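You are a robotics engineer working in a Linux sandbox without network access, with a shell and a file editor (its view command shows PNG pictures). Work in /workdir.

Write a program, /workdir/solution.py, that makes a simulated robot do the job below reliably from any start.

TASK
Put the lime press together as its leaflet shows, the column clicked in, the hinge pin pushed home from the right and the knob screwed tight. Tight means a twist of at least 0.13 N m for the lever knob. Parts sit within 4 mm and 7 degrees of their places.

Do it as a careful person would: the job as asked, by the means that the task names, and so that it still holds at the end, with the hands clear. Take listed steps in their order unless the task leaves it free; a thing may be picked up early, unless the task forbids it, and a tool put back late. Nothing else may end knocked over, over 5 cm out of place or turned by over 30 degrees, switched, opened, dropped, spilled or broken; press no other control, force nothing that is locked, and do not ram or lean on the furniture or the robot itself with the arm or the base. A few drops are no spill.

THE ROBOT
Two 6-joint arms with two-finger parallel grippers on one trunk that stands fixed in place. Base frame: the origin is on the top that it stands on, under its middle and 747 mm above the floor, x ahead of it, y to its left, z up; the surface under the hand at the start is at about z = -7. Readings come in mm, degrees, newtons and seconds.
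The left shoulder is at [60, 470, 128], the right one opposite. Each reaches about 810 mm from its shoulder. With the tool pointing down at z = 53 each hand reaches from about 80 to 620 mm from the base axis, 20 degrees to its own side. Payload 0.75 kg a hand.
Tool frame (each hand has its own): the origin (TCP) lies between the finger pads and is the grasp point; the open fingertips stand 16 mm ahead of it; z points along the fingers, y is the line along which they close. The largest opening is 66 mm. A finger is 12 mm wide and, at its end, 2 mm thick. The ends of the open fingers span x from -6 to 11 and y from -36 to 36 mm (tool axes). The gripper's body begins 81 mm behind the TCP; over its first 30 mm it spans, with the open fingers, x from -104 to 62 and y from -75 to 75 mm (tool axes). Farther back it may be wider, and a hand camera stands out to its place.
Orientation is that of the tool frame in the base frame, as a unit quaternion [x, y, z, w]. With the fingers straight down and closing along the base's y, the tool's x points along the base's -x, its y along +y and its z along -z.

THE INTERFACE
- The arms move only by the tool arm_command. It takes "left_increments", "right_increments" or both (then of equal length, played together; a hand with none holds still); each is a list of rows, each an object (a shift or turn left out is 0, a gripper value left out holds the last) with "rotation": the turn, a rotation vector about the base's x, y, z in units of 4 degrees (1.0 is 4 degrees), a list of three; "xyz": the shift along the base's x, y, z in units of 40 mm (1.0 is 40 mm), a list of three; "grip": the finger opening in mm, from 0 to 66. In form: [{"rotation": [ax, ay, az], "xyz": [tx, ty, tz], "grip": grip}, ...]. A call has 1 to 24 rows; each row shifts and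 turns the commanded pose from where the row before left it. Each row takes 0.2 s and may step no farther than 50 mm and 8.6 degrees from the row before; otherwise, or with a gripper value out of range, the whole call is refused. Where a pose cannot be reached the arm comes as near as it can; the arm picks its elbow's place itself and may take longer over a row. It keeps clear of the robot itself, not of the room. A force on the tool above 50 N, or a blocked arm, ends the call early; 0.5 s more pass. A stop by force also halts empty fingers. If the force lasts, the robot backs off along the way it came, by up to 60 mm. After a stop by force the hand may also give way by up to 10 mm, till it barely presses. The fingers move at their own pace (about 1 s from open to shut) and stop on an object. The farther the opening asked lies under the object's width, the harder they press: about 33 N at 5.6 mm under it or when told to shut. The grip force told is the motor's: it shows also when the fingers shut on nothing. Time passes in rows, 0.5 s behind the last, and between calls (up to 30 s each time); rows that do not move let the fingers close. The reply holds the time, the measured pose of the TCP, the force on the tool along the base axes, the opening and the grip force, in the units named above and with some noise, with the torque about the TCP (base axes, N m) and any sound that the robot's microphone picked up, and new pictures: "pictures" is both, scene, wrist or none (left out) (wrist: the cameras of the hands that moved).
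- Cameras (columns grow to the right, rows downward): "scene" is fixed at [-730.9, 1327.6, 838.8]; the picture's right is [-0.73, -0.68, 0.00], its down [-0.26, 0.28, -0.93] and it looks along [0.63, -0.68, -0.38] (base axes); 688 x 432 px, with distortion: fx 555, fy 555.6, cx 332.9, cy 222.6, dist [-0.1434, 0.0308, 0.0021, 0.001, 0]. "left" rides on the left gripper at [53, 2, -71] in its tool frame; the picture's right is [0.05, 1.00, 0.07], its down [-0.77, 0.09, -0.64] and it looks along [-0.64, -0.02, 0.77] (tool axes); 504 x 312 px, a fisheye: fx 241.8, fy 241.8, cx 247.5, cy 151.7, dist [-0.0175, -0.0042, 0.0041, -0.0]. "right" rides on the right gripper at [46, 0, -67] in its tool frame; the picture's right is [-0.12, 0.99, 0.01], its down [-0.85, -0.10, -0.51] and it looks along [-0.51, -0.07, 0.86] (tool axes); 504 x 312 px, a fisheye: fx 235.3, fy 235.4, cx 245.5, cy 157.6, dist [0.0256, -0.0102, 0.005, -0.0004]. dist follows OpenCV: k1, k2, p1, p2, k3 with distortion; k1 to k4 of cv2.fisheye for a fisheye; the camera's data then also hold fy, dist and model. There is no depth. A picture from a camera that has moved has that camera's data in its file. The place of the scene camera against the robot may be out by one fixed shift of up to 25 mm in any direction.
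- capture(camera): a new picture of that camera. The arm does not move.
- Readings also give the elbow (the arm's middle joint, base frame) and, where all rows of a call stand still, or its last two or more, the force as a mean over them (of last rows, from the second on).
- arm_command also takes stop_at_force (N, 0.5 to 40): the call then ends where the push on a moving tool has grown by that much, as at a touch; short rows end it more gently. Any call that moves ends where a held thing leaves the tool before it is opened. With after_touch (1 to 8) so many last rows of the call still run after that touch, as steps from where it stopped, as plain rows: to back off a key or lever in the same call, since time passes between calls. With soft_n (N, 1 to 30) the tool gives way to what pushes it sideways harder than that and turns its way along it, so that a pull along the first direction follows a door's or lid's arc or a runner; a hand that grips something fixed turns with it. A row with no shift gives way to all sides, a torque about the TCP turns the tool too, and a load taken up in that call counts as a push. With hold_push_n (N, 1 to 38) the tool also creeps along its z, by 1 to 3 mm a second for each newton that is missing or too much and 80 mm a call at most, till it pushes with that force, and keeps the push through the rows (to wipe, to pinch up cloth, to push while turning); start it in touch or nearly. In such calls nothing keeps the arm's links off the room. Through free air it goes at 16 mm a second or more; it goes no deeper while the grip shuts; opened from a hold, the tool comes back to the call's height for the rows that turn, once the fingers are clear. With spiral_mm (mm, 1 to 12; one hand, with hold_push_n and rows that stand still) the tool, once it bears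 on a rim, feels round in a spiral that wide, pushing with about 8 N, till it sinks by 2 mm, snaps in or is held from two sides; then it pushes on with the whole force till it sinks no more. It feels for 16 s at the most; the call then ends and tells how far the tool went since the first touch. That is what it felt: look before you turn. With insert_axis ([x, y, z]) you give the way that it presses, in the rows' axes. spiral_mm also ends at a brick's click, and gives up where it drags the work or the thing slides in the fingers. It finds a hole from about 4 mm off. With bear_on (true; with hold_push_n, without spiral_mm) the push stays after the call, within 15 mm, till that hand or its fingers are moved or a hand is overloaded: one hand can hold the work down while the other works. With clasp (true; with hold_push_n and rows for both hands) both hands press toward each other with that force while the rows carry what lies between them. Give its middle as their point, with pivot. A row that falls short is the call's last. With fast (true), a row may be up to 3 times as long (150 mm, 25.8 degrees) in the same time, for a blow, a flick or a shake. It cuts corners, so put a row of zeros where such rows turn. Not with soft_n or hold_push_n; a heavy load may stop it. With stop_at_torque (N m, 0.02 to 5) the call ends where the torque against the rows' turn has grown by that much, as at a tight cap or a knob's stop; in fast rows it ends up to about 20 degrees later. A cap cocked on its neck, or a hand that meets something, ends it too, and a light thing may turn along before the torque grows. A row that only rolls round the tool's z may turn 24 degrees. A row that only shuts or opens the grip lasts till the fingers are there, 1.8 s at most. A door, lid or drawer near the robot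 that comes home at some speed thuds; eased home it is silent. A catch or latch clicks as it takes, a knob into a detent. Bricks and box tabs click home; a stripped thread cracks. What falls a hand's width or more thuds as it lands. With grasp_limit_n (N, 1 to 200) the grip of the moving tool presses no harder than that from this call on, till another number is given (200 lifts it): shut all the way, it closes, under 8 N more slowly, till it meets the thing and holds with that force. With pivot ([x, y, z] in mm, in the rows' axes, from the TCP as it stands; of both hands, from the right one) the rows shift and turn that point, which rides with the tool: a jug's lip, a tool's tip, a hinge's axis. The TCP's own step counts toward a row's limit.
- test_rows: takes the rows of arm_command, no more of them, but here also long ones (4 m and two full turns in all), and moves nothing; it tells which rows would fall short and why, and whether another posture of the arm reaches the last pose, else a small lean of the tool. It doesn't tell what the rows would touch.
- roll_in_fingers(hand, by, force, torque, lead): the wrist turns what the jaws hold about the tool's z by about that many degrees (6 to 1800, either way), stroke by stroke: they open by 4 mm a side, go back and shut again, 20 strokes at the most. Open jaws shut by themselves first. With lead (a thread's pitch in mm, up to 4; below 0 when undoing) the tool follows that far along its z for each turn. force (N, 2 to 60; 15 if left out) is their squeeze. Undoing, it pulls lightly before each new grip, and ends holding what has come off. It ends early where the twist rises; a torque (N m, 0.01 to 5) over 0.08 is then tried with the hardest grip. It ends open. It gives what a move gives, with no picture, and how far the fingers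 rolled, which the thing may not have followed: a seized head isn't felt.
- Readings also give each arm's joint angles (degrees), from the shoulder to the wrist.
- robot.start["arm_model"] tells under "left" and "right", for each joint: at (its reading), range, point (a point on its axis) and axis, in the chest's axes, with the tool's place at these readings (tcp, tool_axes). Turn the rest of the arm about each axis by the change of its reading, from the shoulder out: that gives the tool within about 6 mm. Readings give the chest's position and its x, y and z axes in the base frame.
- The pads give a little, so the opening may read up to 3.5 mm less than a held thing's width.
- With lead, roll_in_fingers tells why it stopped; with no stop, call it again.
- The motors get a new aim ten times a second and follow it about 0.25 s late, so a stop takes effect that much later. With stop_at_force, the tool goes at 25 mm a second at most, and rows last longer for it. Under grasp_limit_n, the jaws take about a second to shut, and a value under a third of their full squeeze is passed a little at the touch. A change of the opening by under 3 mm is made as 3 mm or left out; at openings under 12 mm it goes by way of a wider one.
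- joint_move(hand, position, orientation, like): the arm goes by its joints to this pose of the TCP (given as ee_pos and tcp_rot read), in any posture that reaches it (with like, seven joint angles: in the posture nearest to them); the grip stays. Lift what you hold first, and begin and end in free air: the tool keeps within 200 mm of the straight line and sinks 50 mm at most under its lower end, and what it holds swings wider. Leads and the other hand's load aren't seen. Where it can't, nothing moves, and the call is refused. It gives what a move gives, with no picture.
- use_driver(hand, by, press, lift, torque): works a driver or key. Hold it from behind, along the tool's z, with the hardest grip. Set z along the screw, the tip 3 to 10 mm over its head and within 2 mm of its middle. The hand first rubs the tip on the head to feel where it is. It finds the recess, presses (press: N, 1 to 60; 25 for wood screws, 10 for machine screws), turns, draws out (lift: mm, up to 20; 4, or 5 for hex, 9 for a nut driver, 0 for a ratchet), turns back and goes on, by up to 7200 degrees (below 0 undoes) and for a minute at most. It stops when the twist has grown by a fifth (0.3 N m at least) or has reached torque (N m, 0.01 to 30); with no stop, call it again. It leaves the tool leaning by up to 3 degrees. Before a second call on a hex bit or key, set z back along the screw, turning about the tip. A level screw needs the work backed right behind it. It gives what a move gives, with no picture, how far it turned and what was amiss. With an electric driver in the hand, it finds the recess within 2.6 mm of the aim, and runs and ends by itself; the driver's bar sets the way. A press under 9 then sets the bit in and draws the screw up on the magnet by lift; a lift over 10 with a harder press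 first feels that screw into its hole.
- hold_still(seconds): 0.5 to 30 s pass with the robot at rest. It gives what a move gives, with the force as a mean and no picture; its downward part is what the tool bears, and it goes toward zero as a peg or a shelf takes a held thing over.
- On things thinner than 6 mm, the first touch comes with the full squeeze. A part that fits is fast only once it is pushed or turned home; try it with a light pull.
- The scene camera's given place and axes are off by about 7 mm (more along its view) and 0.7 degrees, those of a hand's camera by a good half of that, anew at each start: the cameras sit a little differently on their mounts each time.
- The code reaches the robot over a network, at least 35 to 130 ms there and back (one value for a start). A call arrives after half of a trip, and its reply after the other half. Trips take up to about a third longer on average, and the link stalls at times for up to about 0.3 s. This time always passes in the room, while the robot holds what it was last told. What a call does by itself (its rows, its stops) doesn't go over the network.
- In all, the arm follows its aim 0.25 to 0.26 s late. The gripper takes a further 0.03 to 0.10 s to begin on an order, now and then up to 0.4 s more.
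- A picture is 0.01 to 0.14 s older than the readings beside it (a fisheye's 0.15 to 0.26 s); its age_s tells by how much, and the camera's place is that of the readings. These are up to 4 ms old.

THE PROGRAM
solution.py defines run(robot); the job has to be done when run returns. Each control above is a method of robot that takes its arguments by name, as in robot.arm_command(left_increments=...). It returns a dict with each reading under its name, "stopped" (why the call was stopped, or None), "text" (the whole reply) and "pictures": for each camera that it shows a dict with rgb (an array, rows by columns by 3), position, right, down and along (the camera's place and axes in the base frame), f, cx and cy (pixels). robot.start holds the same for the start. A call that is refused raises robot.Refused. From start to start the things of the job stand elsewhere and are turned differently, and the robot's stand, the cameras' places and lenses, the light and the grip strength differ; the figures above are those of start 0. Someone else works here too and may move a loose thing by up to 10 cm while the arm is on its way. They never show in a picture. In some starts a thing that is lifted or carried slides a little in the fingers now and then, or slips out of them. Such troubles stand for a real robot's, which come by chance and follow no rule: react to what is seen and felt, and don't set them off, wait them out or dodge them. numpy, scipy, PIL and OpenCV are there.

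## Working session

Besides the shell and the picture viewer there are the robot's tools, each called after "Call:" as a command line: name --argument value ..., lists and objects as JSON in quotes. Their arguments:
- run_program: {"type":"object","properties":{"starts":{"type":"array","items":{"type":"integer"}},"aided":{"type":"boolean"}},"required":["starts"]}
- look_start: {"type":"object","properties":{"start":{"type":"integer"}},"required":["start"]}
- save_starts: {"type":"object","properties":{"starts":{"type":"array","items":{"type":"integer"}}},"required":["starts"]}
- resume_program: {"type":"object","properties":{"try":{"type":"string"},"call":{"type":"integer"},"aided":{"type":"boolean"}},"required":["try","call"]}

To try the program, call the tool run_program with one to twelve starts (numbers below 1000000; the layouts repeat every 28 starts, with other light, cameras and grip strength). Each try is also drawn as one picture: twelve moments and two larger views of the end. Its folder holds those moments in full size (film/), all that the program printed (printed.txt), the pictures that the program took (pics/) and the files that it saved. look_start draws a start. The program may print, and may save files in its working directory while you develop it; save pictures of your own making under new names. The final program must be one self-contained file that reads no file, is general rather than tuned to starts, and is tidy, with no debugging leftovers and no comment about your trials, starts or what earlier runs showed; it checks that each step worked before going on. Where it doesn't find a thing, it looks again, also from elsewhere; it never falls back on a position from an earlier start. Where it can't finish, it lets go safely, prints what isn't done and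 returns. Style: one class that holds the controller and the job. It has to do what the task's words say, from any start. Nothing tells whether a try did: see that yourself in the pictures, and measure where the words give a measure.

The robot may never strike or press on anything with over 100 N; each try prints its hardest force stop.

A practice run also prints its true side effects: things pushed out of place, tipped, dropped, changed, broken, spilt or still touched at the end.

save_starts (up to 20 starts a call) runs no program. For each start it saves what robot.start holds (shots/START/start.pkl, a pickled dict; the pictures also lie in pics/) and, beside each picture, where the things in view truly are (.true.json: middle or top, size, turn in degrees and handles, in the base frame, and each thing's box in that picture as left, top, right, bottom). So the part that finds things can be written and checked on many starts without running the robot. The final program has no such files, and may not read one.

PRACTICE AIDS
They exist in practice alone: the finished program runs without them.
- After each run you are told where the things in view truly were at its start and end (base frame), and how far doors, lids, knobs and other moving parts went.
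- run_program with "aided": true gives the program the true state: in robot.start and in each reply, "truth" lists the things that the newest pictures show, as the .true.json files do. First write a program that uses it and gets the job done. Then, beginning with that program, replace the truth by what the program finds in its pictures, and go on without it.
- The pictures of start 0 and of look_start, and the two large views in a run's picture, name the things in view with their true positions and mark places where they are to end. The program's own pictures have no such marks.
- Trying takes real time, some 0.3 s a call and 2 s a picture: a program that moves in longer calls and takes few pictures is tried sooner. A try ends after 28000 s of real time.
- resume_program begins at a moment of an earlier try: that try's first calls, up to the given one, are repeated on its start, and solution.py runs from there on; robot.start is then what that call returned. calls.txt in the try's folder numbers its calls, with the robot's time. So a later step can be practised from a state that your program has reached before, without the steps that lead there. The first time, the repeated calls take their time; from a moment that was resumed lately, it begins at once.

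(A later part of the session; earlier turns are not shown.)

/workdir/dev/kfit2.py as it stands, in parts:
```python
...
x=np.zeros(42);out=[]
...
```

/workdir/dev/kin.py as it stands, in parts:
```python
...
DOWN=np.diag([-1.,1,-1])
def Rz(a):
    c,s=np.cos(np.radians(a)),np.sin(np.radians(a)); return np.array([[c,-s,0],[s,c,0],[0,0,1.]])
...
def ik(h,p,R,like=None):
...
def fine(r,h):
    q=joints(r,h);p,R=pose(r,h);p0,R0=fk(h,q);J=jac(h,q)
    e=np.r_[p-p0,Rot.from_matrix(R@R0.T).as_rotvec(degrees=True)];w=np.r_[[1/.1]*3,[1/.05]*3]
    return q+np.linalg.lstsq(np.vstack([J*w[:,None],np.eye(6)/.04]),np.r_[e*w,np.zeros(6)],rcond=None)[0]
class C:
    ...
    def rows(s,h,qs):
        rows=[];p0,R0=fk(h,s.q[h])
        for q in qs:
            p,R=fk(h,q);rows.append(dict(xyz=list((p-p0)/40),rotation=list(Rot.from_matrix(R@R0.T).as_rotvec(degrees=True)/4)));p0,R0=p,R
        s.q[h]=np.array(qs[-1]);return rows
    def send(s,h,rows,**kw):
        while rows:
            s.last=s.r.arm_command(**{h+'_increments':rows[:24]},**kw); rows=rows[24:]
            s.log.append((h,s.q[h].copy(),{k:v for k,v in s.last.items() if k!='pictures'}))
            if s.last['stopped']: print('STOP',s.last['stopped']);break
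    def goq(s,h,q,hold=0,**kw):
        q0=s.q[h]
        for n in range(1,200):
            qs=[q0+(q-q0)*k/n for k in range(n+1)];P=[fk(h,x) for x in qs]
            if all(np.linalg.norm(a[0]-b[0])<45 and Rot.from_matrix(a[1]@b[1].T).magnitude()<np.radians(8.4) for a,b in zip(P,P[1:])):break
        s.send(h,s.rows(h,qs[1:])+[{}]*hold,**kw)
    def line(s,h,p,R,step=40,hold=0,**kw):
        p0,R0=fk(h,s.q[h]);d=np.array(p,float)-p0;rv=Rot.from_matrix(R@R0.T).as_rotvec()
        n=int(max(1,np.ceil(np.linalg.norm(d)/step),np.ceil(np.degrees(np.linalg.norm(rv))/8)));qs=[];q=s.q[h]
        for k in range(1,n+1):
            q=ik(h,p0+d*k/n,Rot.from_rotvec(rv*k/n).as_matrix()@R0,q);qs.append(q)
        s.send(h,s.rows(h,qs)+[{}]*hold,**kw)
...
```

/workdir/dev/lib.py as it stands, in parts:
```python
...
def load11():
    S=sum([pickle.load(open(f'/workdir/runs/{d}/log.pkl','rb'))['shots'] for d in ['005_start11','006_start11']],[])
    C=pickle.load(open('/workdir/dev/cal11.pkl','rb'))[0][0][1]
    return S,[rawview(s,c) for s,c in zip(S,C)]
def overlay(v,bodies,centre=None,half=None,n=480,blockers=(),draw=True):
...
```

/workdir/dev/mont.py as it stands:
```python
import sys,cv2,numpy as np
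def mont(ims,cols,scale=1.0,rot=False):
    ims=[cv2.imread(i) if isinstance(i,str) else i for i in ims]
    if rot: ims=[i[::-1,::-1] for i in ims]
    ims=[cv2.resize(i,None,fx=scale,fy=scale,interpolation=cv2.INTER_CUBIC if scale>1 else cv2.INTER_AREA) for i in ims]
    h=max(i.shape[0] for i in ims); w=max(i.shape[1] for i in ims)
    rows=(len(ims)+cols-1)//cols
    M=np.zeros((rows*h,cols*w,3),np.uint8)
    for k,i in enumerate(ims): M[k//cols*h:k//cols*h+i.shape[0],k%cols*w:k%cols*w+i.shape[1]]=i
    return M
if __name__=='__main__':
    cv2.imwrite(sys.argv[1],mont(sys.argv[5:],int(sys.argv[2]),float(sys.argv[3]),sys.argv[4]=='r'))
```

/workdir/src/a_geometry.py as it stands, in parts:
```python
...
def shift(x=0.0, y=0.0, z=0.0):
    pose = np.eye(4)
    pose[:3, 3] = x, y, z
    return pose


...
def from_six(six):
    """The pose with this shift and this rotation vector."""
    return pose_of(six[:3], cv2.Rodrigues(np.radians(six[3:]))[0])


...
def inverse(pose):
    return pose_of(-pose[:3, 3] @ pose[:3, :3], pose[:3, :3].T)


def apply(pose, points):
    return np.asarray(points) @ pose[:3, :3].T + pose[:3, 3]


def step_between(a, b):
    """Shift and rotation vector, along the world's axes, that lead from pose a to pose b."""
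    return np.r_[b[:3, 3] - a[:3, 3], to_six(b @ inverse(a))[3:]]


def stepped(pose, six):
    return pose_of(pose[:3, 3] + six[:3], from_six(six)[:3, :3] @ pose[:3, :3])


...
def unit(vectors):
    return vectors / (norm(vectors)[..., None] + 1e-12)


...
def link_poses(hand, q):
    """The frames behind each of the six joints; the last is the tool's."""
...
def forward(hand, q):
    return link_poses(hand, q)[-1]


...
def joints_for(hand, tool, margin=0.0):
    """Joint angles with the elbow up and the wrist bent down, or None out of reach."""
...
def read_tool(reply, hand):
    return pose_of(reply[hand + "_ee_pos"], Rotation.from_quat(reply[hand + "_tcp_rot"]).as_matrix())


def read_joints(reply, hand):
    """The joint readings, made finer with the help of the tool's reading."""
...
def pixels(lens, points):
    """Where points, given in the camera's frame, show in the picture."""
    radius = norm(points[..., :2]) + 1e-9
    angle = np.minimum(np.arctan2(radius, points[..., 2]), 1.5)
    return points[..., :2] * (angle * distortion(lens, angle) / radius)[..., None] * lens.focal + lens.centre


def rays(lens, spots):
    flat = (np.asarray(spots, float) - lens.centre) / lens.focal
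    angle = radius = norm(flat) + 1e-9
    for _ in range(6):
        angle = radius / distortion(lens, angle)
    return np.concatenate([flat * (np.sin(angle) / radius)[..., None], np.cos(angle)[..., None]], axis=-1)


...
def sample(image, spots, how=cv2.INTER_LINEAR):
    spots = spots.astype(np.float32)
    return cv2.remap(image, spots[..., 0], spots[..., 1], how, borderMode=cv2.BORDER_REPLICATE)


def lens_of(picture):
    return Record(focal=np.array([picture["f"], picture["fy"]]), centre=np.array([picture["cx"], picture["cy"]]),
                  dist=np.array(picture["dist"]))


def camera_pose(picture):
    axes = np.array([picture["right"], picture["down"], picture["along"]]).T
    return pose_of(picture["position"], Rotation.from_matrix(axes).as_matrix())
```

View /tmp/a.png

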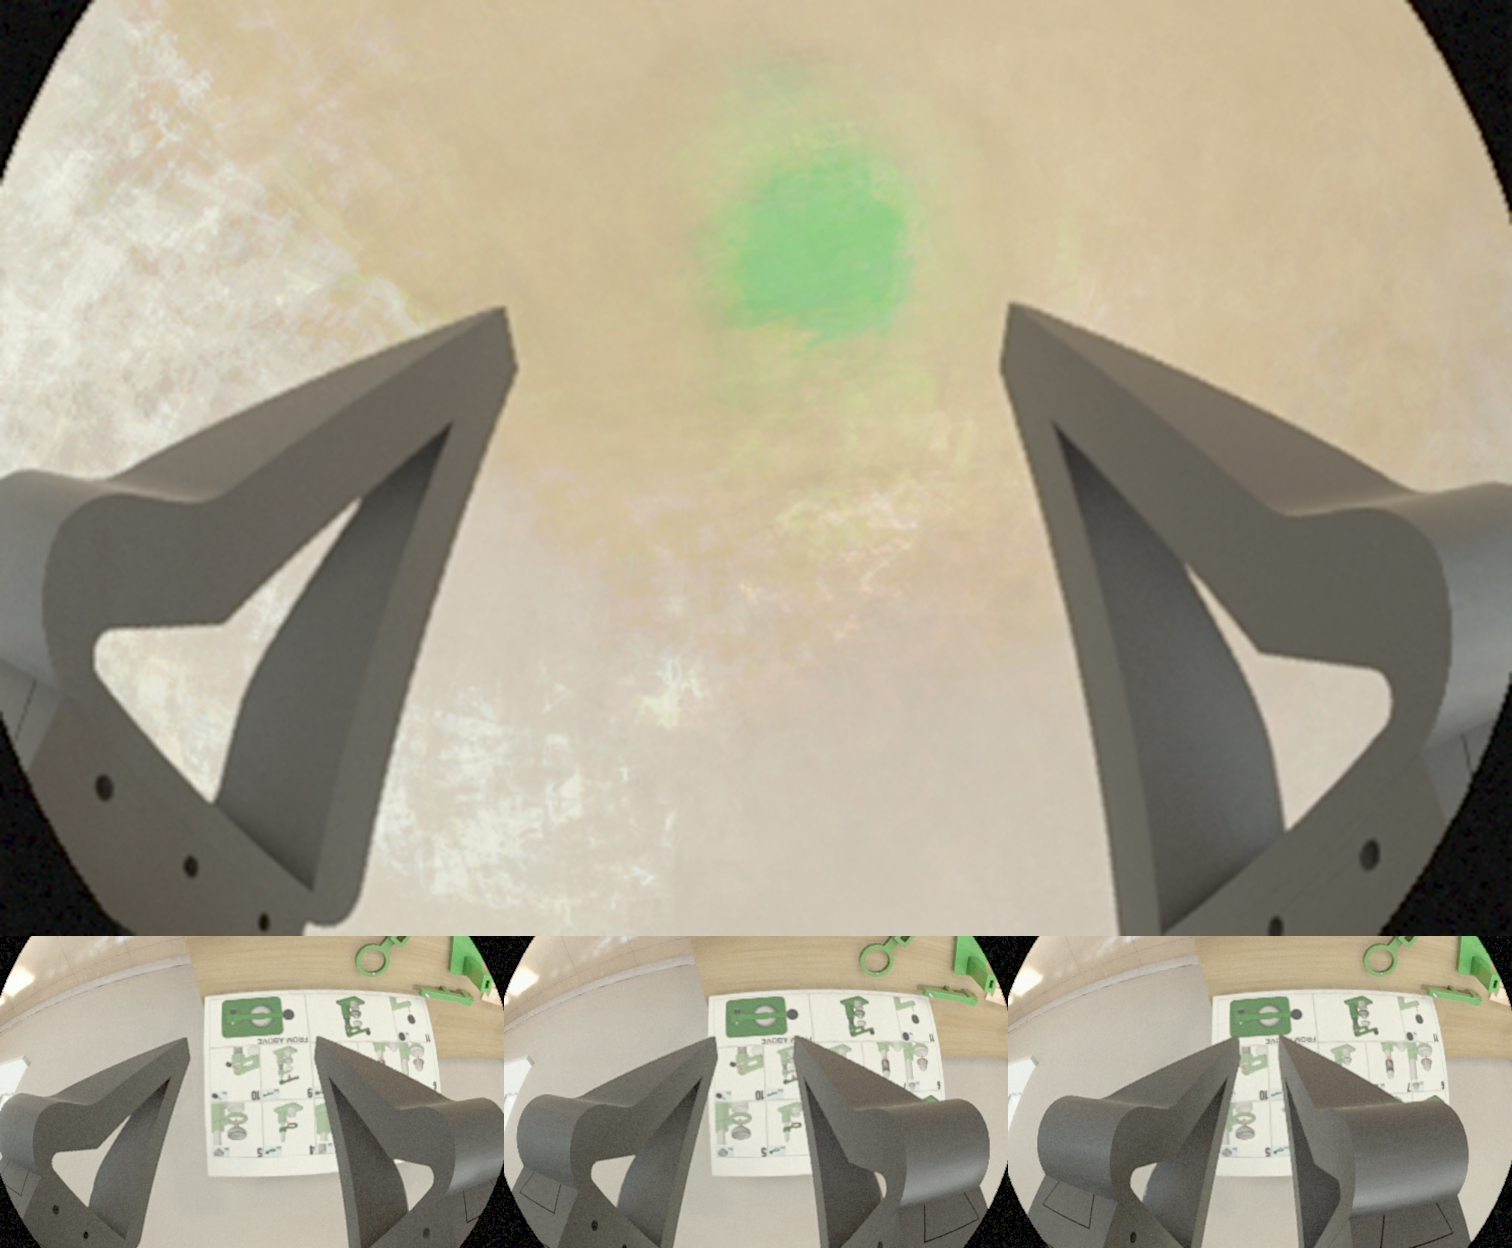

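```bash
cd /workdir/dev && cat > t4.py <<'E'
from lib import *
from scipy.optimize import least_squares
st=pickle.load(open(f'/workdir/shots/11/start.pkl','rb'));h='right'
m=inverse(read_tool(st,h))@camera_pose(st['pictures'][h]);L=lens_of(st['pictures'][h])
A=np.array([(504,307),(517,369),(451,422),(224,623),(216,498),(104,787),(191,866)]);B=np.array([(1010,302),(1001,367),(1053,421),(1263,652),(1277,510),(1370,854),(1276,927)])
def hit(M,p,y):
    r=rays(L,(np.array(p)+.5)/3-.5)@M[:3,:3].T;return M[:3,3]+r*((y-M[1,3])/r[:,1])[:,None]
def res(x):
    M=stepped(m,x);a,b=hit(M,A,-33),hit(M,B,33);t=(a[:2]+b[:2]).mean(0)/2
    return np.r_[(a-b)[:,[0,2]].ravel(),10*(t[0]-2.5),10*(t[2]-16),x[3:]/.4*.3]
r=least_squares(res,np.zeros(6));M=stepped(m,r.x);print(m[:3,3],r.x);print(np.c_[hit(M,A,-33),hit(M,B,33)])
print(hit(M,[(470,480),(420,640),(360,895),(335,925),(170,498),(120,494),(70,515),(45,580),(48,650),(65,700),(314,891),(100,632),(97,680),(213,803)],-33))
print(pickle.load(open('cal11.pkl','rb'))[0][0][0] if 0 else '')
E
python3 t4.py; cat kfit2.py | tail -20
```

```text
[ 47.37   4.9  -66.76] [-0.41 -0.92 -3.94 -1.03 -0.   -0.47]
[[  7.24 -33.    15.76   7.36  33.    16.28]
 [ -2.44 -33.    16.04  -2.16  33.    15.92]
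 [  3.62 -33.    -6.02   3.34  33.    -5.27]
 [ 15.06 -33.   -46.72  15.34  33.   -47.67]
 [ 21.8  -33.   -41.7   22.39  33.   -42.75]
 [ 17.89 -33.   -62.81  17.78  33.   -63.72]
 [  8.24 -33.   -62.79   8.02  33.   -63.7 ]]
[[ -4.96 -33.    -5.52]
 [ -9.15 -33.   -26.79]
 [-14.08 -33.   -54.38]
 [-11.36 -33.   -58.82]
 [ 24.79 -33.   -45.43]
 [ 27.9  -33.   -48.95]
 [ 29.71 -33.   -53.03]
 [ 28.56 -33.   -56.9 ]
 [ 25.95 -33.   -59.47]
 [ 23.27 -33.   -60.67]
 [ -6.77 -33.   -57.3 ]
 [ 23.46 -33.   -55.64]
 [ 21.91 -33.   -57.93]
 [  8.39 -33.   -57.5 ]]

    A=np.array([to_six(s['m']) for s in S if s['cam']==h]);print(A.mean(0),A.std(0));MT[h]=from_six(A.mean(0))
Pn=np.array([s['pic']['position'] for s in S]);I=M[:,0].astype(int);J=M[:,1].astype(int);tag=np.array([s['tag'] in('h0','h1','h2','h3','h4','h5','f') for s in S])
k=(norm(Pn[I]-Pn[J])>20)&~tag[I]&~tag[J];M=M[k];I=I[k];J=J[k];print(len(M))
def cams(x):
    return np.array([forward(s['cam'],s['q']+x[k:k+6]+x[24:30]*s['t']+x[30:36]*np.tanh(s['t']/.05))@s['m']@from_six(x[k+6:k+12]) for s in S for k in [12*(s['cam']=='right')]])
def res(x):
    C=cams(x);a=M[:,2:5].copy();b=M[:,5:8].copy()
    for r,idx in((a,I),(b,J)):
        for n,h in enumerate(HANDS):
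            k=np.array([s['cam']==h for s in S])[idx];l=lens_of([s for s in S if s['cam']==h][0]['pic']);u=pixels(l,r[k]);l.centre=l.centre+x[36+3*n:38+3*n];l.focal=l.focal+x[38+3*n];r[k]=rays(l,u)
    u=np.einsum('nij,nj->ni',C[I,:3,:3],a);v=np.einsum('nij,nj->ni',C[J,:3,:3],b);t=C[J,:3,3]-C[I,:3,3]
    return dot(np.cross(u,v),t)/np.sqrt((np.cross(t,u)**2).sum(1)+(np.cross(t,v)**2).sum(1))*250
x=np.zeros(42);out=[]
for sk,sb,si,scs in [(1e-6,1e-6,1e-6,[10,4,2,1,.5,.5]),(1,1e-6,1e-6,[.5]*3),(1,1,1e-6,[.5]*3),(1,1e-6,2,[.5]*4)]:
    sig=np.r_[([2]*6+[4]*3+[.4]*3)*2,[sk]*6,[sb]*6,[si]*6]
    for sc in scs:
        r=res(x);w=1/(1+(r/sc)**2)**2/sc**2;A=np.array([(res(x+e*1e-3)-r)*1e3 if g>1e-5 else 0*r for e,g in zip(np.eye(42),sig)]).T
        H=A.T@(A*w[:,None])+np.diag(sig**-2.);x-=np.linalg.solve(H,A.T@(w*r)+x/sig**2)
    print(np.median(np.abs(res(x))),x[:12],x[12:24],x[24:],np.sqrt(np.diag(np.linalg.inv(H)))[24:],sep='\n');out.append((x.copy(),cams(x)))
pickle.dump((out,MT),open('cal11.pkl','wb'))
```

```bash
cd /workdir/dev && cat > t4.py <<'E'
from lib import *
S,V=load11();D=[];MS=[]
for k in range(30):
    st=pickle.load(open(f'/workdir/shots/{k}/start.pkl','rb'))
    for h in HANDS:
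        MS.append(inverse(read_tool(st,h))@camera_pose(st['pictures'][h]));L=lens_of(st['pictures'][h])
        D.append((len(MS)-1,L,st[h+'_opening'],st['pictures'][h]['rgb'],1))
        if k==11:
            D+=[(len(MS)-1,L,s['read'][h+'_opening'],v.rgb,5) for s,v in zip(S,V) if v.tag=='f' and v.hand==h]
            D.append((len(MS)-1,L,66,np.percentile(np.array([v.rgb for v in V if v.tag=='g' and v.hand==h]),70,axis=0),5))
del S,V
IM=[cv2.GaussianBlur(d[3].astype(np.float32).mean(2),(0,0),.8) for d in D]
P0=np.array([4.8,-12,18,2,0,0.])
def pts(p,g):
    w,xf,yo,t,y0,k=p;out=[]
    for s in(1,-1):
        a,b,c=np.array([2.5-w,y0,16]),np.array([2.5+w,y0,16]),np.array([2.5+w,t,16])
        for p0,p1,n,o in((a,np.array([xf,y0+k,-42]),14,(-1,-1,0)),(a,b,5,(0,-1,1)),(c,np.array([22,yo,-42]),14,(0,1,.3))):
            q=p0+(p1-p0)*np.linspace(.04 if n>5 else .15,.8 if n>5 else .85,n)[:,None];q[:,1]+=g/2
            out.append(np.stack([q,q+.1*unit(p1-p0),q+.1*np.array(o)])*[1,s,1])
    return np.concatenate(out,1)
x=np.zeros(6+6*len(MS));pr=np.r_[[2]*6,np.tile([4,4,4,.4,.4,.4],len(MS))]**-2.
def proj(z,d): return pixels(d[1],apply(inverse(stepped(MS[d[0]],z[6:])),pts(P0+z[:6],d[2])))
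for it,reach in enumerate([30,25,20,15,10,8,6,4,4,3,3,2,2]):
    H=np.diag(pr*np.r_[[1e4 if it<5 else 1]*6,np.ones(len(x)-6)]);g=-np.diag(H)*x;R=[]
    for d,im in zip(D,IM):
        if it<5 and d[2]<60: continue
        idx=np.r_[0:6,6+6*d[0]:12+6*d[0]];u=proj(x[idx],d);n=unit(u[1]-u[0])@[[0,1],[-1,0]];n*=np.sign(dot(n,u[2]-u[0]))[:,None]
        o=np.arange(-reach,reach+.1,.25);prof=sample(im,u[0][:,None]+o[:,None]*n[:,None],cv2.INTER_CUBIC);gr=(prof[:,4:]-prof[:,:-4])/(1 if it>6 else prof[:,:-4]+20);miss=o[2:-2][gr.argmax(1)]
        w=d[4]*(u[0][:,1]<305)/(1+(miss/(reach/4))**2)**2
        if d[2]<25: w*=np.tile(np.r_[np.zeros(19),np.ones(14)],2)
        J=np.array([dot(proj(x[idx]+e*1e-3,d)[0]-u[0],n)*1e3 for e in np.eye(12)]).T;H[np.ix_(idx,idx)]+=J.T@(J*w[:,None])*(4/reach)**2;g[idx]+=J.T@(w*miss)*(4/reach)**2;R.append(np.median(np.abs(miss[w>0])))
    x+=np.linalg.solve(H,g)
print(P0+x[:6],np.sqrt(np.diag(np.linalg.inv(H)))[:12]);print(np.array(R));E=x[6:].reshape(-1,6);print(np.median(E,0),E.std(0));print(E[22:24])
o=pickle.load(open('cal11.pkl','rb'))[0][0][0]
for i in(0,1): print(step_between(MS[22+i],MS[22+i]@from_six(o[12*i+6:12*i+12])))
E
python3 t4.py
```

```text
[  4.85 -20.5   20.64   2.8    0.23   4.65] [0.03 0.16 0.11 0.1  0.03 0.08 0.18 0.46 0.23 0.18 0.15 0.17]
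[0.   0.12 0.25 0.   0.25 0.25 0.   0.25 0.25 0.   0.   0.   0.25 0.5  0.   0.   0.   0.25 0.25 0.25 0.   0.   0.25 0.25 0.25 0.88 1.38 0.25 0.25 0.25 0.25 0.5  1.12 0.   0.25 0.   0.   0.12 0.
 0.12 0.   0.25 0.25 0.   0.25 0.25 0.   0.   0.   0.25 0.   0.   0.75 0.25 0.25 0.   0.   0.   0.   0.   0.25 0.   0.25 0.25 0.25 0.   0.25 0.25 0.   0.  ]
[-0.52  0.5  -0.13 -0.1  -0.35  0.05] [3.63 2.16 4.14 0.22 0.41 0.26]
[[ 7.97  0.43 -4.2   0.04  1.19 -0.06]
 [ 0.83  1.27 -4.97 -0.18 -0.25  0.14]]
[10.09  0.49 -1.89 -0.23  0.04 -0.7 ]
[ 0.12  2.24 -4.56 -0.15  0.19  0.86]
```

```bash
cd /workdir/dev && cat > t5.py <<'E'
from lib import *
S,V=load11()
f=[v for s,v in zip(S,V) if v.tag=='f'][-2:]
W=pickle.load(open('v26.pkl','rb'))
tool=forward('right',joints_for('right',shift(300,-100,260)@DOWN)+[0,.3,-.3,0,-1.2,-2.5])
for v in W[17:]+f: v.rgb=(255*(v.rgb/255.)**.5).astype(np.uint8)
a=np.hstack([overlay(v,[],n=750) for v in f])
b=np.hstack([overlay(W[i],[],apply(tool,(0,0,-30)),65,375) for i in (18,22,28,32)])
cv2.imwrite('/tmp/a.png',np.vstack([a,b]))
E
python3 t5.py
```

```text
(no output)
```

View /tmp/a.png

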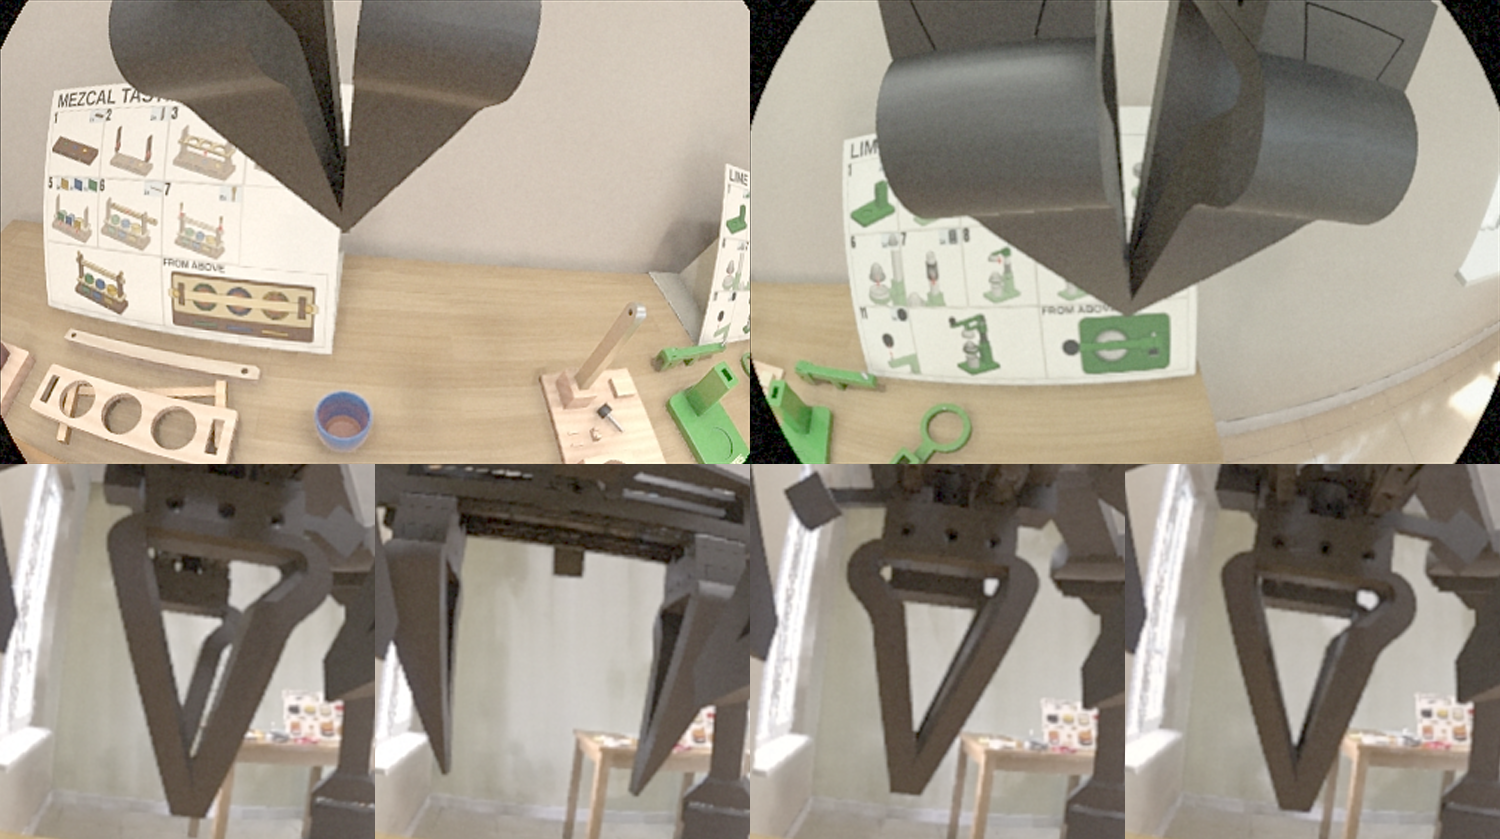

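```bash
cd /workdir/dev && python3 - <<'E'
s=open('t4.py').read()
s=s[:s.index('P0=')]+'''
P0=np.array([4.8,-18,20,2.5,0,4,22,7.3,13,-42]);N=len(P0)
def pts(p,g):
    w,xf,yo,t,y0,k,xo,xt,xw,_=p;out=[]
    for s in(1,-1):
        a,b,c=np.array([2.5-w,y0,16]),np.array([2.5+w,y0,16]),np.array([xt,t,16])
        for p0,p1,n,o in((a,np.array([xf,y0+k,-42]),14,(-1,-1,0)),(a,b,5,(0,-1,1)),(c,np.array([xo,yo,-42]),14,(0,1,.3))):
            q=p0+(p1-p0)*np.linspace(.04 if n>5 else .15,.8 if n>5 else .85,n)[:,None];q[:,1]+=g/2
            out.append(np.stack([q,q+.1*unit(p1-p0),q+.1*np.array(o)])*[1,s,1])
    return np.concatenate(out,1)
o=pickle.load(open('cal11.pkl','rb'))[0][0][0]
for i in(0,1): MS[22+i]=MS[22+i]@from_six(o[12*i+6:12*i+12])
x=np.zeros(N+6*len(MS));sg=np.tile([4,4,4,.4,.4,.4],(len(MS),1));sg[22:24]=[.3,2,.3,.4,.05,.4];pr=np.r_[[3]*N,sg.ravel()]**-2.
def proj(z,d): return pixels(d[1],apply(inverse(stepped(MS[d[0]],z[N:])),pts(P0+z[:N],d[2])))
for it,reach in enumerate([30,25,20,15,10,8,8,6,6,4,4,3,3,2,2,2]):
    H=np.diag(pr*np.r_[[1e4 if it<5 else 1]*N,np.ones(len(x)-N)]);g=-np.diag(H)*x;R=[]
    for d,im in zip(D,IM):
        if it<5 and d[2]<60: continue
        idx=np.r_[0:N,N+6*d[0]:N+6+6*d[0]];u=proj(x[idx],d);n=unit(u[1]-u[0])@[[0,1],[-1,0]];n*=np.sign(dot(n,u[2]-u[0]))[:,None]
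        o=np.arange(-reach,reach+.1,.125);prof=sample(im,u[0][:,None]+o[:,None]*n[:,None],cv2.INTER_CUBIC);gr=(prof[:,8:]-prof[:,:-8])/(1 if it>6 else prof[:,:-8]+20);miss=o[4:-4][gr.argmax(1)]
        w=min(d[4],3)*(u[0][:,1]<305)/(1+(miss/(reach/4))**2)**2
        if d[2]<25: w*=np.tile(np.r_[np.zeros(19),np.ones(11),0,0,0],2)
        J=np.array([dot(proj(x[idx]+e*1e-3,d)[0]-u[0],n)*1e3 for e in np.eye(N+6)]).T;H[np.ix_(idx,idx)]+=J.T@(J*w[:,None])*(2.5/reach)**2;g[idx]+=J.T@(w*miss)*(2.5/reach)**2;R.append(np.median(np.abs(miss[w>0])))
    x+=np.linalg.solve(H,g)
print(P0+x[:N],np.sqrt(np.diag(np.linalg.inv(H)))[:N+6]);print(np.array(R));E=x[N:].reshape(-1,6);print(np.median(E,0),E.std(0));print(E[22:24])
'''
open('t4.py','w').write(s)
E
python3 t4.py
```

```text
[  3.92 -22.15  27.6    1.59  -0.05   5.73  19.87   8.51  13.   -42.  ] [0.22 0.31 0.27 0.2  0.04 0.13 0.23 0.22 3.   3.   0.31 0.59 0.33 0.23 0.21 0.21]
[0.12 0.12 0.38 0.12 0.12 0.12 0.12 0.12 0.38 0.12 0.12 0.12 0.12 0.38 0.12 0.12 0.12 0.12 0.12 0.12 0.12 0.12 0.12 0.12 0.12 0.25 1.5  0.12 0.12 0.12 0.12 0.19 1.5  0.12 0.12 0.12 0.12 0.12 0.12
 0.12 0.12 0.12 0.12 0.12 0.12 0.12 0.12 0.12 0.12 0.12 0.12 0.38 0.38 0.12 0.12 0.12 0.12 0.12 0.12 0.12 0.12 0.12 0.12 0.12 0.12 0.12 0.12 0.12 0.12 0.12]
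[-0.54  0.17  0.07 -0.06 -0.02  0.03] [3.62 2.18 3.64 0.18 0.15 0.26]
[[-0.44 -0.34  0.07 -0.04  0.02  0.71]
 [ 0.51 -0.69  0.07  0.16  0.   -0.67]]
```

```bash
cd /workdir/dev && sed -i 's/if it<5 and d\[2\]<60: continue/if it<5 and d[2]<60 or d[2]<5: continue/; s/pr=np.r_\[\[3\]\*N,/pr=np.r_[.01,[3]*(N-1),/' t4.py && python3 t4.py
```

```text
[  4.8  -22.72  27.58   1.76   0.04   5.63  19.13   7.68  13.   -42.  ] [0.01 0.27 0.26 0.19 0.04 0.12 0.13 0.09 3.   3.   0.26 0.59 0.33 0.24 0.21 0.21]
[0.12 0.12 0.25 0.12 0.12 0.12 0.12 0.12 0.25 0.12 0.12 0.12 0.12 0.44 0.12 0.12 0.12 0.12 0.12 0.12 0.12 0.12 0.12 0.12 0.12 0.25 0.12 0.12 0.12 0.12 0.12 0.12 0.12 0.12 0.12 0.12 0.12 0.12 0.12
 0.12 0.12 0.12 0.12 0.12 0.12 0.12 0.12 0.12 0.12 0.38 0.25 0.12 0.12 0.12 0.12 0.12 0.12 0.12 0.12 0.12 0.12 0.12 0.12 0.12 0.12 0.12 0.12 0.12]
[-1.22  0.15 -0.15 -0.05 -0.05  0.03] [3.62 2.18 3.65 0.18 0.16 0.27]
[[-1.05 -0.35 -0.14 -0.03 -0.01  0.71]
 [-0.12 -0.71 -0.18  0.14 -0.02 -0.67]]
```

```bash
cd /workdir/dev && cat > t5.py <<'E'
from lib import *
def grav(h,q):
    L=link_poses(h,q);ax=np.array([l[:3,k] for l,k in zip(L,(2,1,1,2,1,2))])
    vs=[L[2][:3,3]-L[1][:3,3],L[3][:3,3]-L[2][:3,3],L[5][:3,3]-L[3][:3,3],L[5][:3,0]*300]
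    return np.array([np.cross(v/300,-UP)@ax.T for v in vs]).T
R=[]
for d in ['005_start11','006_start11']:
    log=pickle.load(open(f'/workdir/runs/{d}/log.pkl','rb'))['log'];prev={}
    for h,c,r in log:
        q=read_joints(r,h)
        if h in prev: R.append((h,c,q,c-prev[h][0],q-prev[h][1],grav(h,q),r))
        prev[h]=(c,q)
for h in HANDS:
  for j in range(6):
    D=[r for r in R if r[0]==h and abs(r[3][j])>4];cols={0:[],1:[0,1,2],2:[1,2],3:[2,3],4:[2,3],5:[3]}[j]
    A=np.array([np.r_[1,np.sign(r[3][j]),r[5][j,cols],r[5][j,cols]*np.sign(r[3][j])] for r in D]);y=np.array([r[1][j]-r[2][j] for r in D])
    x=np.linalg.lstsq(A,y,rcond=None)[0];print(h,j,len(D),x,'rms',(y-A@x).std().round(2),'max',np.abs(y-A@x).max().round(2),'range',y.min().round(2),y.max().round(2))
for j in range(6):
    D=[r for r in R if 0<abs(r[3][j])<.7 and np.abs(np.delete(r[3],j)).max()<1e-6]
    print(j,' '.join(f'{r[3][j]:+.2f}:{r[4][j]:+.2f}' for r in D))
print(R[-1][-1]['text'])
E
python3 t5.py
```

```text
left 0 79 [0.04 0.11] rms 0.78 max 5.66 range -0.97 5.8
left 1 143 [-1.12  1.57 -1.39  1.17 -0.72  0.38 -0.95 -0.28] rms 0.53 max 2.85 range -2.34 3.38
left 2 127 [ 1.36  0.57 -1.56  1.02 -0.14  0.35] rms 0.96 max 5.08 range -5.85 2.91
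left 3 75 [-0.    0.28 -0.03 -0.77 -0.45 -0.28] rms 0.79 max 6.11 range -5.94 1.56
left 4 119 [-0.7   0.23 -0.61 -0.98  0.5   0.39] rms 0.53 max 3.01 range -2.75 2.5
left 5 112 [0.6  0.84 4.19 2.98] rms 4.82 max 49.2 range -1.65 53.14
right 0 131 [0.28 0.38] rms 1.44 max 7.94 range -1.42 8.6
right 1 254 [-2.16  2.18 -1.35  2.08 -0.7   0.42 -1.47 -0.72] rms 0.74 max 5.22 range -3.62 5.63
right 2 229 [ 4.47 -3.54 -4.75  0.49  4.28 -0.12] rms 1.33 max 11.46 range -12.57 2.82
right 3 126 [-0.18  0.3   1.18  0.23 -1.96 -1.2 ] rms 1.1 max 4.65 range -6.8 1.27
right 4 247 [-0.65  0.4  -0.63 -0.72 -0.32  0.06] rms 0.93 max 8.08 range -2.78 8.0
right 5 194 [ 1.63  1.82 13.   11.97] rms 8.24 max 48.77 range -2.18 60.4
0 +0.25:+0.14 +0.25:+0.17 +0.25:+0.30 +0.25:+0.23 +0.25:+0.18 +0.25:+0.53 +0.25:+0.05 +0.25:+0.26 -0.25:-0.01 -0.25:-0.01 -0.25:-0.33 -0.25:-0.17 -0.25:-0.40 -0.25:-0.21 -0.25:-0.23 -0.25:-0.48 -0.25:-0.14 -0.25:-0.35 -0.25:-0.08 -0.25:-0.31 -0.25:-0.21 -0.25:-0.54 -0.25:-0.08 -0.25:-0.14
1 +0.25:-0.01 +0.25:+0.10 +0.25:+0.11 +0.25:+0.24 +0.25:+0.28 +0.25:+0.12 +0.25:+0.35 +0.25:+0.28 -0.25:-0.00 -0.25:+0.01 -0.25:-0.01 -0.25:-0.01 -0.25:-0.02 -0.25:+0.01 -0.25:-0.00 -0.25:+0.00 -0.25:-0.39 -0.25:-0.23 -0.25:-0.19 -0.25:-0.37 -0.25:-0.20 -0.25:-0.24 -0.25:-0.06 -0.25:-0.36
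2 +0.25:+0.03 +0.25:+0.37 +0.25:+0.02 +0.25:+0.04 +0.25:+0.55 +0.25:+0.19 +0.25:+0.25 +0.25:+0.09 -0.25:+0.01 -0.25:+0.06 -0.25:-0.24 -0.25:-0.09 -0.25:-0.41 -0.25:-0.17 -0.25:-0.13 -0.25:-0.23 -0.25:-0.25 -0.25:-0.16 -0.25:-0.04 -0.25:-0.21 -0.25:-0.59 -0.25:-0.59 -0.25:-0.10 -0.25:-0.01
3 +0.25:+0.06 +0.25:+0.51 +0.25:+0.02 +0.25:+0.49 +0.25:+0.00 +0.25:+0.51 +0.25:+0.00 +0.25:+0.66 -0.25:+0.01 -0.25:-0.31 -0.25:-0.29 -0.25:-0.35 -0.25:-0.18 -0.25:-0.18 -0.25:-0.20 -0.25:-0.28 -0.25:-0.29 -0.25:-0.22 -0.25:-0.32 -0.25:-0.30 -0.25:-0.20 -0.25:-0.32 -0.25:-0.05 -0.25:-0.22
4 +0.25:+0.07 +0.25:+0.00 +0.25:+0.60 +0.25:+0.00 +0.25:+0.62 +0.25:+0.00 +0.25:+0.00 +0.25:+0.78 -0.25:+0.02 -0.25:-0.00 -0.25:-0.61 -0.25:-0.00 -0.25:-0.68 -0.25:-0.12 -0.25:+0.00 -0.25:-0.20 -0.25:-0.79 -0.25:-0.00 -0.25:-0.23 -0.25:-0.28 -0.25:-0.00 -0.25:-0.16 -0.25:-0.33 -0.25:-0.28
5 +0.25:+0.00 +0.25:+0.35 +0.25:+0.14 +0.25:+0.50 +0.25:+0.00 +0.25:+0.31 +0.25:+0.00 +0.25:+0.35 -0.25:-0.00 -0.25:+0.00 -0.25:-0.09 -0.25:-0.40 -0.25:-0.27 -0.25:+0.00 -0.25:-0.40 -0.25:-0.03 -0.25:+0.00 -0.25:-0.90 -0.25:+0.00 -0.25:-0.43 -0.25:-0.17 -0.25:+0.00 -0.25:-0.82 -0.25:-0.10
time: 537.7
left_ee_pos: [362.9, 470.6, 340.1]
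left_tcp_rot: [-0.001, 0.986, -0.002, 0.167]
left_force: [0.7, -0.8, -3.5]
left_mean force: [0.13, -0.41, -2.39]
left_torque: [-0.04, 0.04, -0.04]
left_opening: 0.0
left_gripper_force: 25.9
left_joint angles: [-0.4, -19.9, 0.0, 90.8, 0.4, 89.9, -0.2]
left_elbow: [14.0, 470.1, 429.9]
right_ee_pos: [366.8, -470.4, 341.6]
right_tcp_rot: [0.0, 0.986, 0.003, 0.166]
right_force: [2.2, -0.4, -0.3]
right_mean force: [1.4, 0.02, -0.07]
right_torque: [-0.05, 0.14, 0.01]
right_opening: 0.0
right_gripper_force: 26.1
right_joint angles: [-0.4, -19.0, 0.0, 89.7, 0.5, 90.3, -0.3]
right_elbow: [18.2, -470.0, 431.0]
right joints allow a turn about the tool's z of: [170.0, -170.0]
chest position: [0.2, -0.2, 128.2]
chest axes: [[1.0, 0.0, 0.0], [0.0, 1.0, 0.0], [0.0, 0.0, 1.0]]
```

```bash
cd /workdir/dev && python3 - <<'E'
s=open('t5.py').read()
s=s[:s.index('R=[]')]+'''
R=[]
for d in ['005_start11','006_start11']:
    log=pickle.load(open(f'/workdir/runs/{d}/log.pkl','rb'))['log'];prev={}
    for k,(h,c,r) in enumerate(log):
        if k+1<len(log) and log[k+1][0]==h and np.allclose(log[k+1][1],c): continue
        q=read_joints(r,h)
        if h in prev: R.append((h,c,q,c-prev[h][0],q-prev[h][1],grav(h,q),r))
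        prev[h]=(c,q)
for h in HANDS:
  for j in range(6):
    D=[r for r in R if r[0]==h and abs(r[3][j])>4];cols={0:[],1:[0,1,2],2:[1,2],3:[2,3],4:[2,3],5:[3]}[j]
    A=np.array([np.r_[1,np.sign(r[3][j]),r[5][j,cols]] for r in D]);y=np.array([r[1][j]-r[2][j] for r in D])
    x=np.linalg.lstsq(A,y,rcond=None)[0];print(h,j,len(D),x,'rms',(y-A@x).std().round(2),'up',np.percentile(y[A[:,1]>0],[2,50,98]),'dn',np.percentile(y[A[:,1]<0],[2,50,98]))
'''
open('t5.py','w').write(s)
E
python3 t5.py
```

```text
left 0 79 [-0.03  0.03] rms 0.44 up [-0.63 -0.1   1.08] dn [-0.83 -0.05  0.64]
left 1 143 [-0.49  0.7  -1.1   0.4  -0.28] rms 0.48 up [-1.37  0.12  0.99] dn [-2.04 -0.97 -0.07]
left 2 127 [ 1.    0.47 -1.01  0.42] rms 0.86 up [-0.74  0.61  1.9 ] dn [-2.45 -0.39  1.83]
left 3 75 [ 0.05  0.2  -0.75 -1.11] rms 0.25 up [-0.67  0.43  1.31] dn [-1.38  0.11  0.81]
left 4 119 [-0.79  0.12 -0.44 -1.01] rms 0.48 up [-1.47 -0.33  0.69] dn [-1.88 -0.61  1.06]
left 5 112 [-0.04  0.2   1.31] rms 0.37 up [-0.76  0.06  1.23] dn [-1.04 -0.27  0.55]
right 0 131 [-0.03  0.07] rms 0.45 up [-0.83 -0.02  0.9 ] dn [-1.13  0.04  0.55]
right 1 254 [-0.54  0.77 -1.38  0.35 -0.29] rms 0.54 up [-1.15  0.17  1.31] dn [-2.63 -1.04  0.16]
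right 2 229 [ 0.93  0.32 -0.79  0.06] rms 0.8 up [-0.75  0.45  2.37] dn [-1.54 -0.17  2.2 ]
right 3 126 [-0.09  0.21 -0.74 -0.88] rms 0.34 up [-0.99 -0.01  1.01] dn [-0.95 -0.19  0.66]
right 4 247 [-0.74  0.3  -0.18 -0.74] rms 0.59 up [-2.05 -0.25  0.98] dn [-2.66 -0.76  0.36]
right 5 194 [-0.02  0.18  0.77] rms 0.51 up [-0.81  0.06  1.53] dn [-1.21 -0.18  0.85]
```

```bash
cd /workdir && cat > solution.py <<'E'
import sys; sys.path.insert(0,'/workdir/dev')
from kin import *
def run(robot):
    c=C(robot);h='right'
    q0=ik(h,np.array([300,-130,240.]),Rz(20)@DOWN);c.goq(h,q0,hold=3);out={}
    def go(tag,qs):
        c.send(h,c.rows(h,qs));out.setdefault(tag,[]).append((np.array(qs)-q0,fine(c.last,h)-q0,c.last['time']))
    for a in np.r_[np.arange(0,2,.07),np.arange(2,-2,-.07)]: go('ramp',[q0+a*np.array([1,1,-1,1,1,1])])
    go('zero',[q0])
    for sg in (1,-1,1):
        for a in np.arange(.2,2.4,.1): go('pulse',[q0+sg*a*np.array([1,1,-1,1,1,1]),q0])
    rng=np.random.default_rng(0)
    for k in range(20):
        t=q0+rng.uniform(-.5,.5,6)
        go('dither',[t+(-1)**i*a*np.array([.8,1.6,-1.2,.8,1,.8]) for i,a in enumerate(np.linspace(1.5,.2,14))]+[t])
    pickle.dump(out,open('id.pkl','wb'))
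E
echo ok
```

```text
ok
```

Call:
run_program --starts '[11]' --aided true

```text
start 11: the program ran to its end; ended at 205 s after 175 calls; force stops 0; side effects: none; picture: runs/008_start11/film.png
truly, at the start (base frame, mm): lime press base middle [389.0, -45.0, 41.0], turned -79.0 degrees; steel juice cup middle [293.0, -190.0, 23.0], turned -162.0 degrees; funnel holder middle [457.0, -256.0, 11.0], turned 59.0 degrees; press funnel middle [196.0, 153.0, 17.0], turned 29.0 degrees; strainer cone middle [145.0, -266.0, 15.0], turned -95.0 degrees; return spring middle [306.0, -319.0, 20.0], turned 159.0 degrees; press head middle [375.0, -429.0, 14.0], turned 59.0 degrees; press lever middle [523.0, -79.0, 22.0], turned 1.0 degrees; hinge pin middle [439.0, 142.0, 17.0], turned 28.0 degrees; press column middle [487.0, 185.0, 91.0], turned 90.0 degrees; lever knob middle [220.0, -84.0, 12.0], turned 132.0 degrees; blue clay cup middle [441.0, 467.0, 25.0], turned -77.0 degrees; green clay cup middle [307.0, 441.0, 25.0], turned -119.0 degrees; yellow clay cup middle [257.0, 530.0, 25.0], turned -116.0 degrees; deck rest middle [422.0, 696.0, 4.0], turned -76.0 degrees; tasting carrier leaflet middle [649.0, 712.0, 139.0], turned -90.0 degrees
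truly, at the end (base frame, mm): lime press base middle [389.0, -45.0, 41.0], turned -79.0 degrees; steel juice cup middle [293.0, -190.0, 23.0], turned -162.0 degrees; funnel holder middle [457.0, -256.0, 11.0], turned 59.0 degrees; press funnel middle [196.0, 153.0, 17.0], turned 29.0 degrees; strainer cone middle [145.0, -266.0, 15.0], turned -95.0 degrees; return spring middle [306.0, -319.0, 20.0], turned 159.0 degrees; press head middle [375.0, -429.0, 14.0], turned 59.0 degrees; press lever middle [523.0, -79.0, 22.0], turned 1.0 degrees; hinge pin middle [439.0, 142.0, 17.0], turned 28.0 degrees; press column middle [487.0, 185.0, 91.0], turned 90.0 degrees; lever knob middle [220.0, -84.0, 12.0], turned 132.0 degrees; blue clay cup middle [441.0, 467.0, 25.0], turned -77.0 degrees; green clay cup middle [307.0, 441.0, 25.0], turned -119.0 degrees; yellow clay cup middle [257.0, 530.0, 25.0], turned -116.0 degrees; deck rest middle [422.0, 696.0, 4.0], turned -76.0 degrees; press parts rack middle [417.0, 145.0, 18.0], turned -90.0 degrees
```

```bash
cd /workdir/dev && cat > t5.py <<'E'
from lib import *
o=pickle.load(open('/workdir/runs/008_start11/id.pkl','rb'));sg=np.array([1,1,-1,1,1,1]);ims=[]
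for tag in('ramp','pulse'):
  for j in range(6):
    im=np.full((300,500,3),255,np.uint8);C=np.array([c[0,j] for c,m,t in o[tag]])*sg[j];M=np.array([m[j] for c,m,t in o[tag]])*sg[j];n=len(C)
    for g in range(-2,3): cv2.line(im,(0,150-60*g),(500,150-60*g),(220,220,220))
    for k in range(n):
        cv2.circle(im,(int(k*495/n)+3,int(150-60*C[k])),1,(255,0,0),-1);cv2.circle(im,(int(k*495/n)+3,int(150-60*M[k])),2,(0,0,255),-1)
    cv2.putText(im,f'{tag} {j}',(5,15),0,.5,(0,0,0));ims.append(im)
cv2.imwrite('/tmp/a.png',mont(ims,3))
E=np.array([m-c[-1] for c,m,t in o['dither']]);print(E.mean(0),E.std(0))
E
python3 t5.py
```

```text
[ 0.11  0.34  0.85 -0.11 -0.6   0.07] [0.13 0.16 0.23 0.09 0.15 0.17]
```

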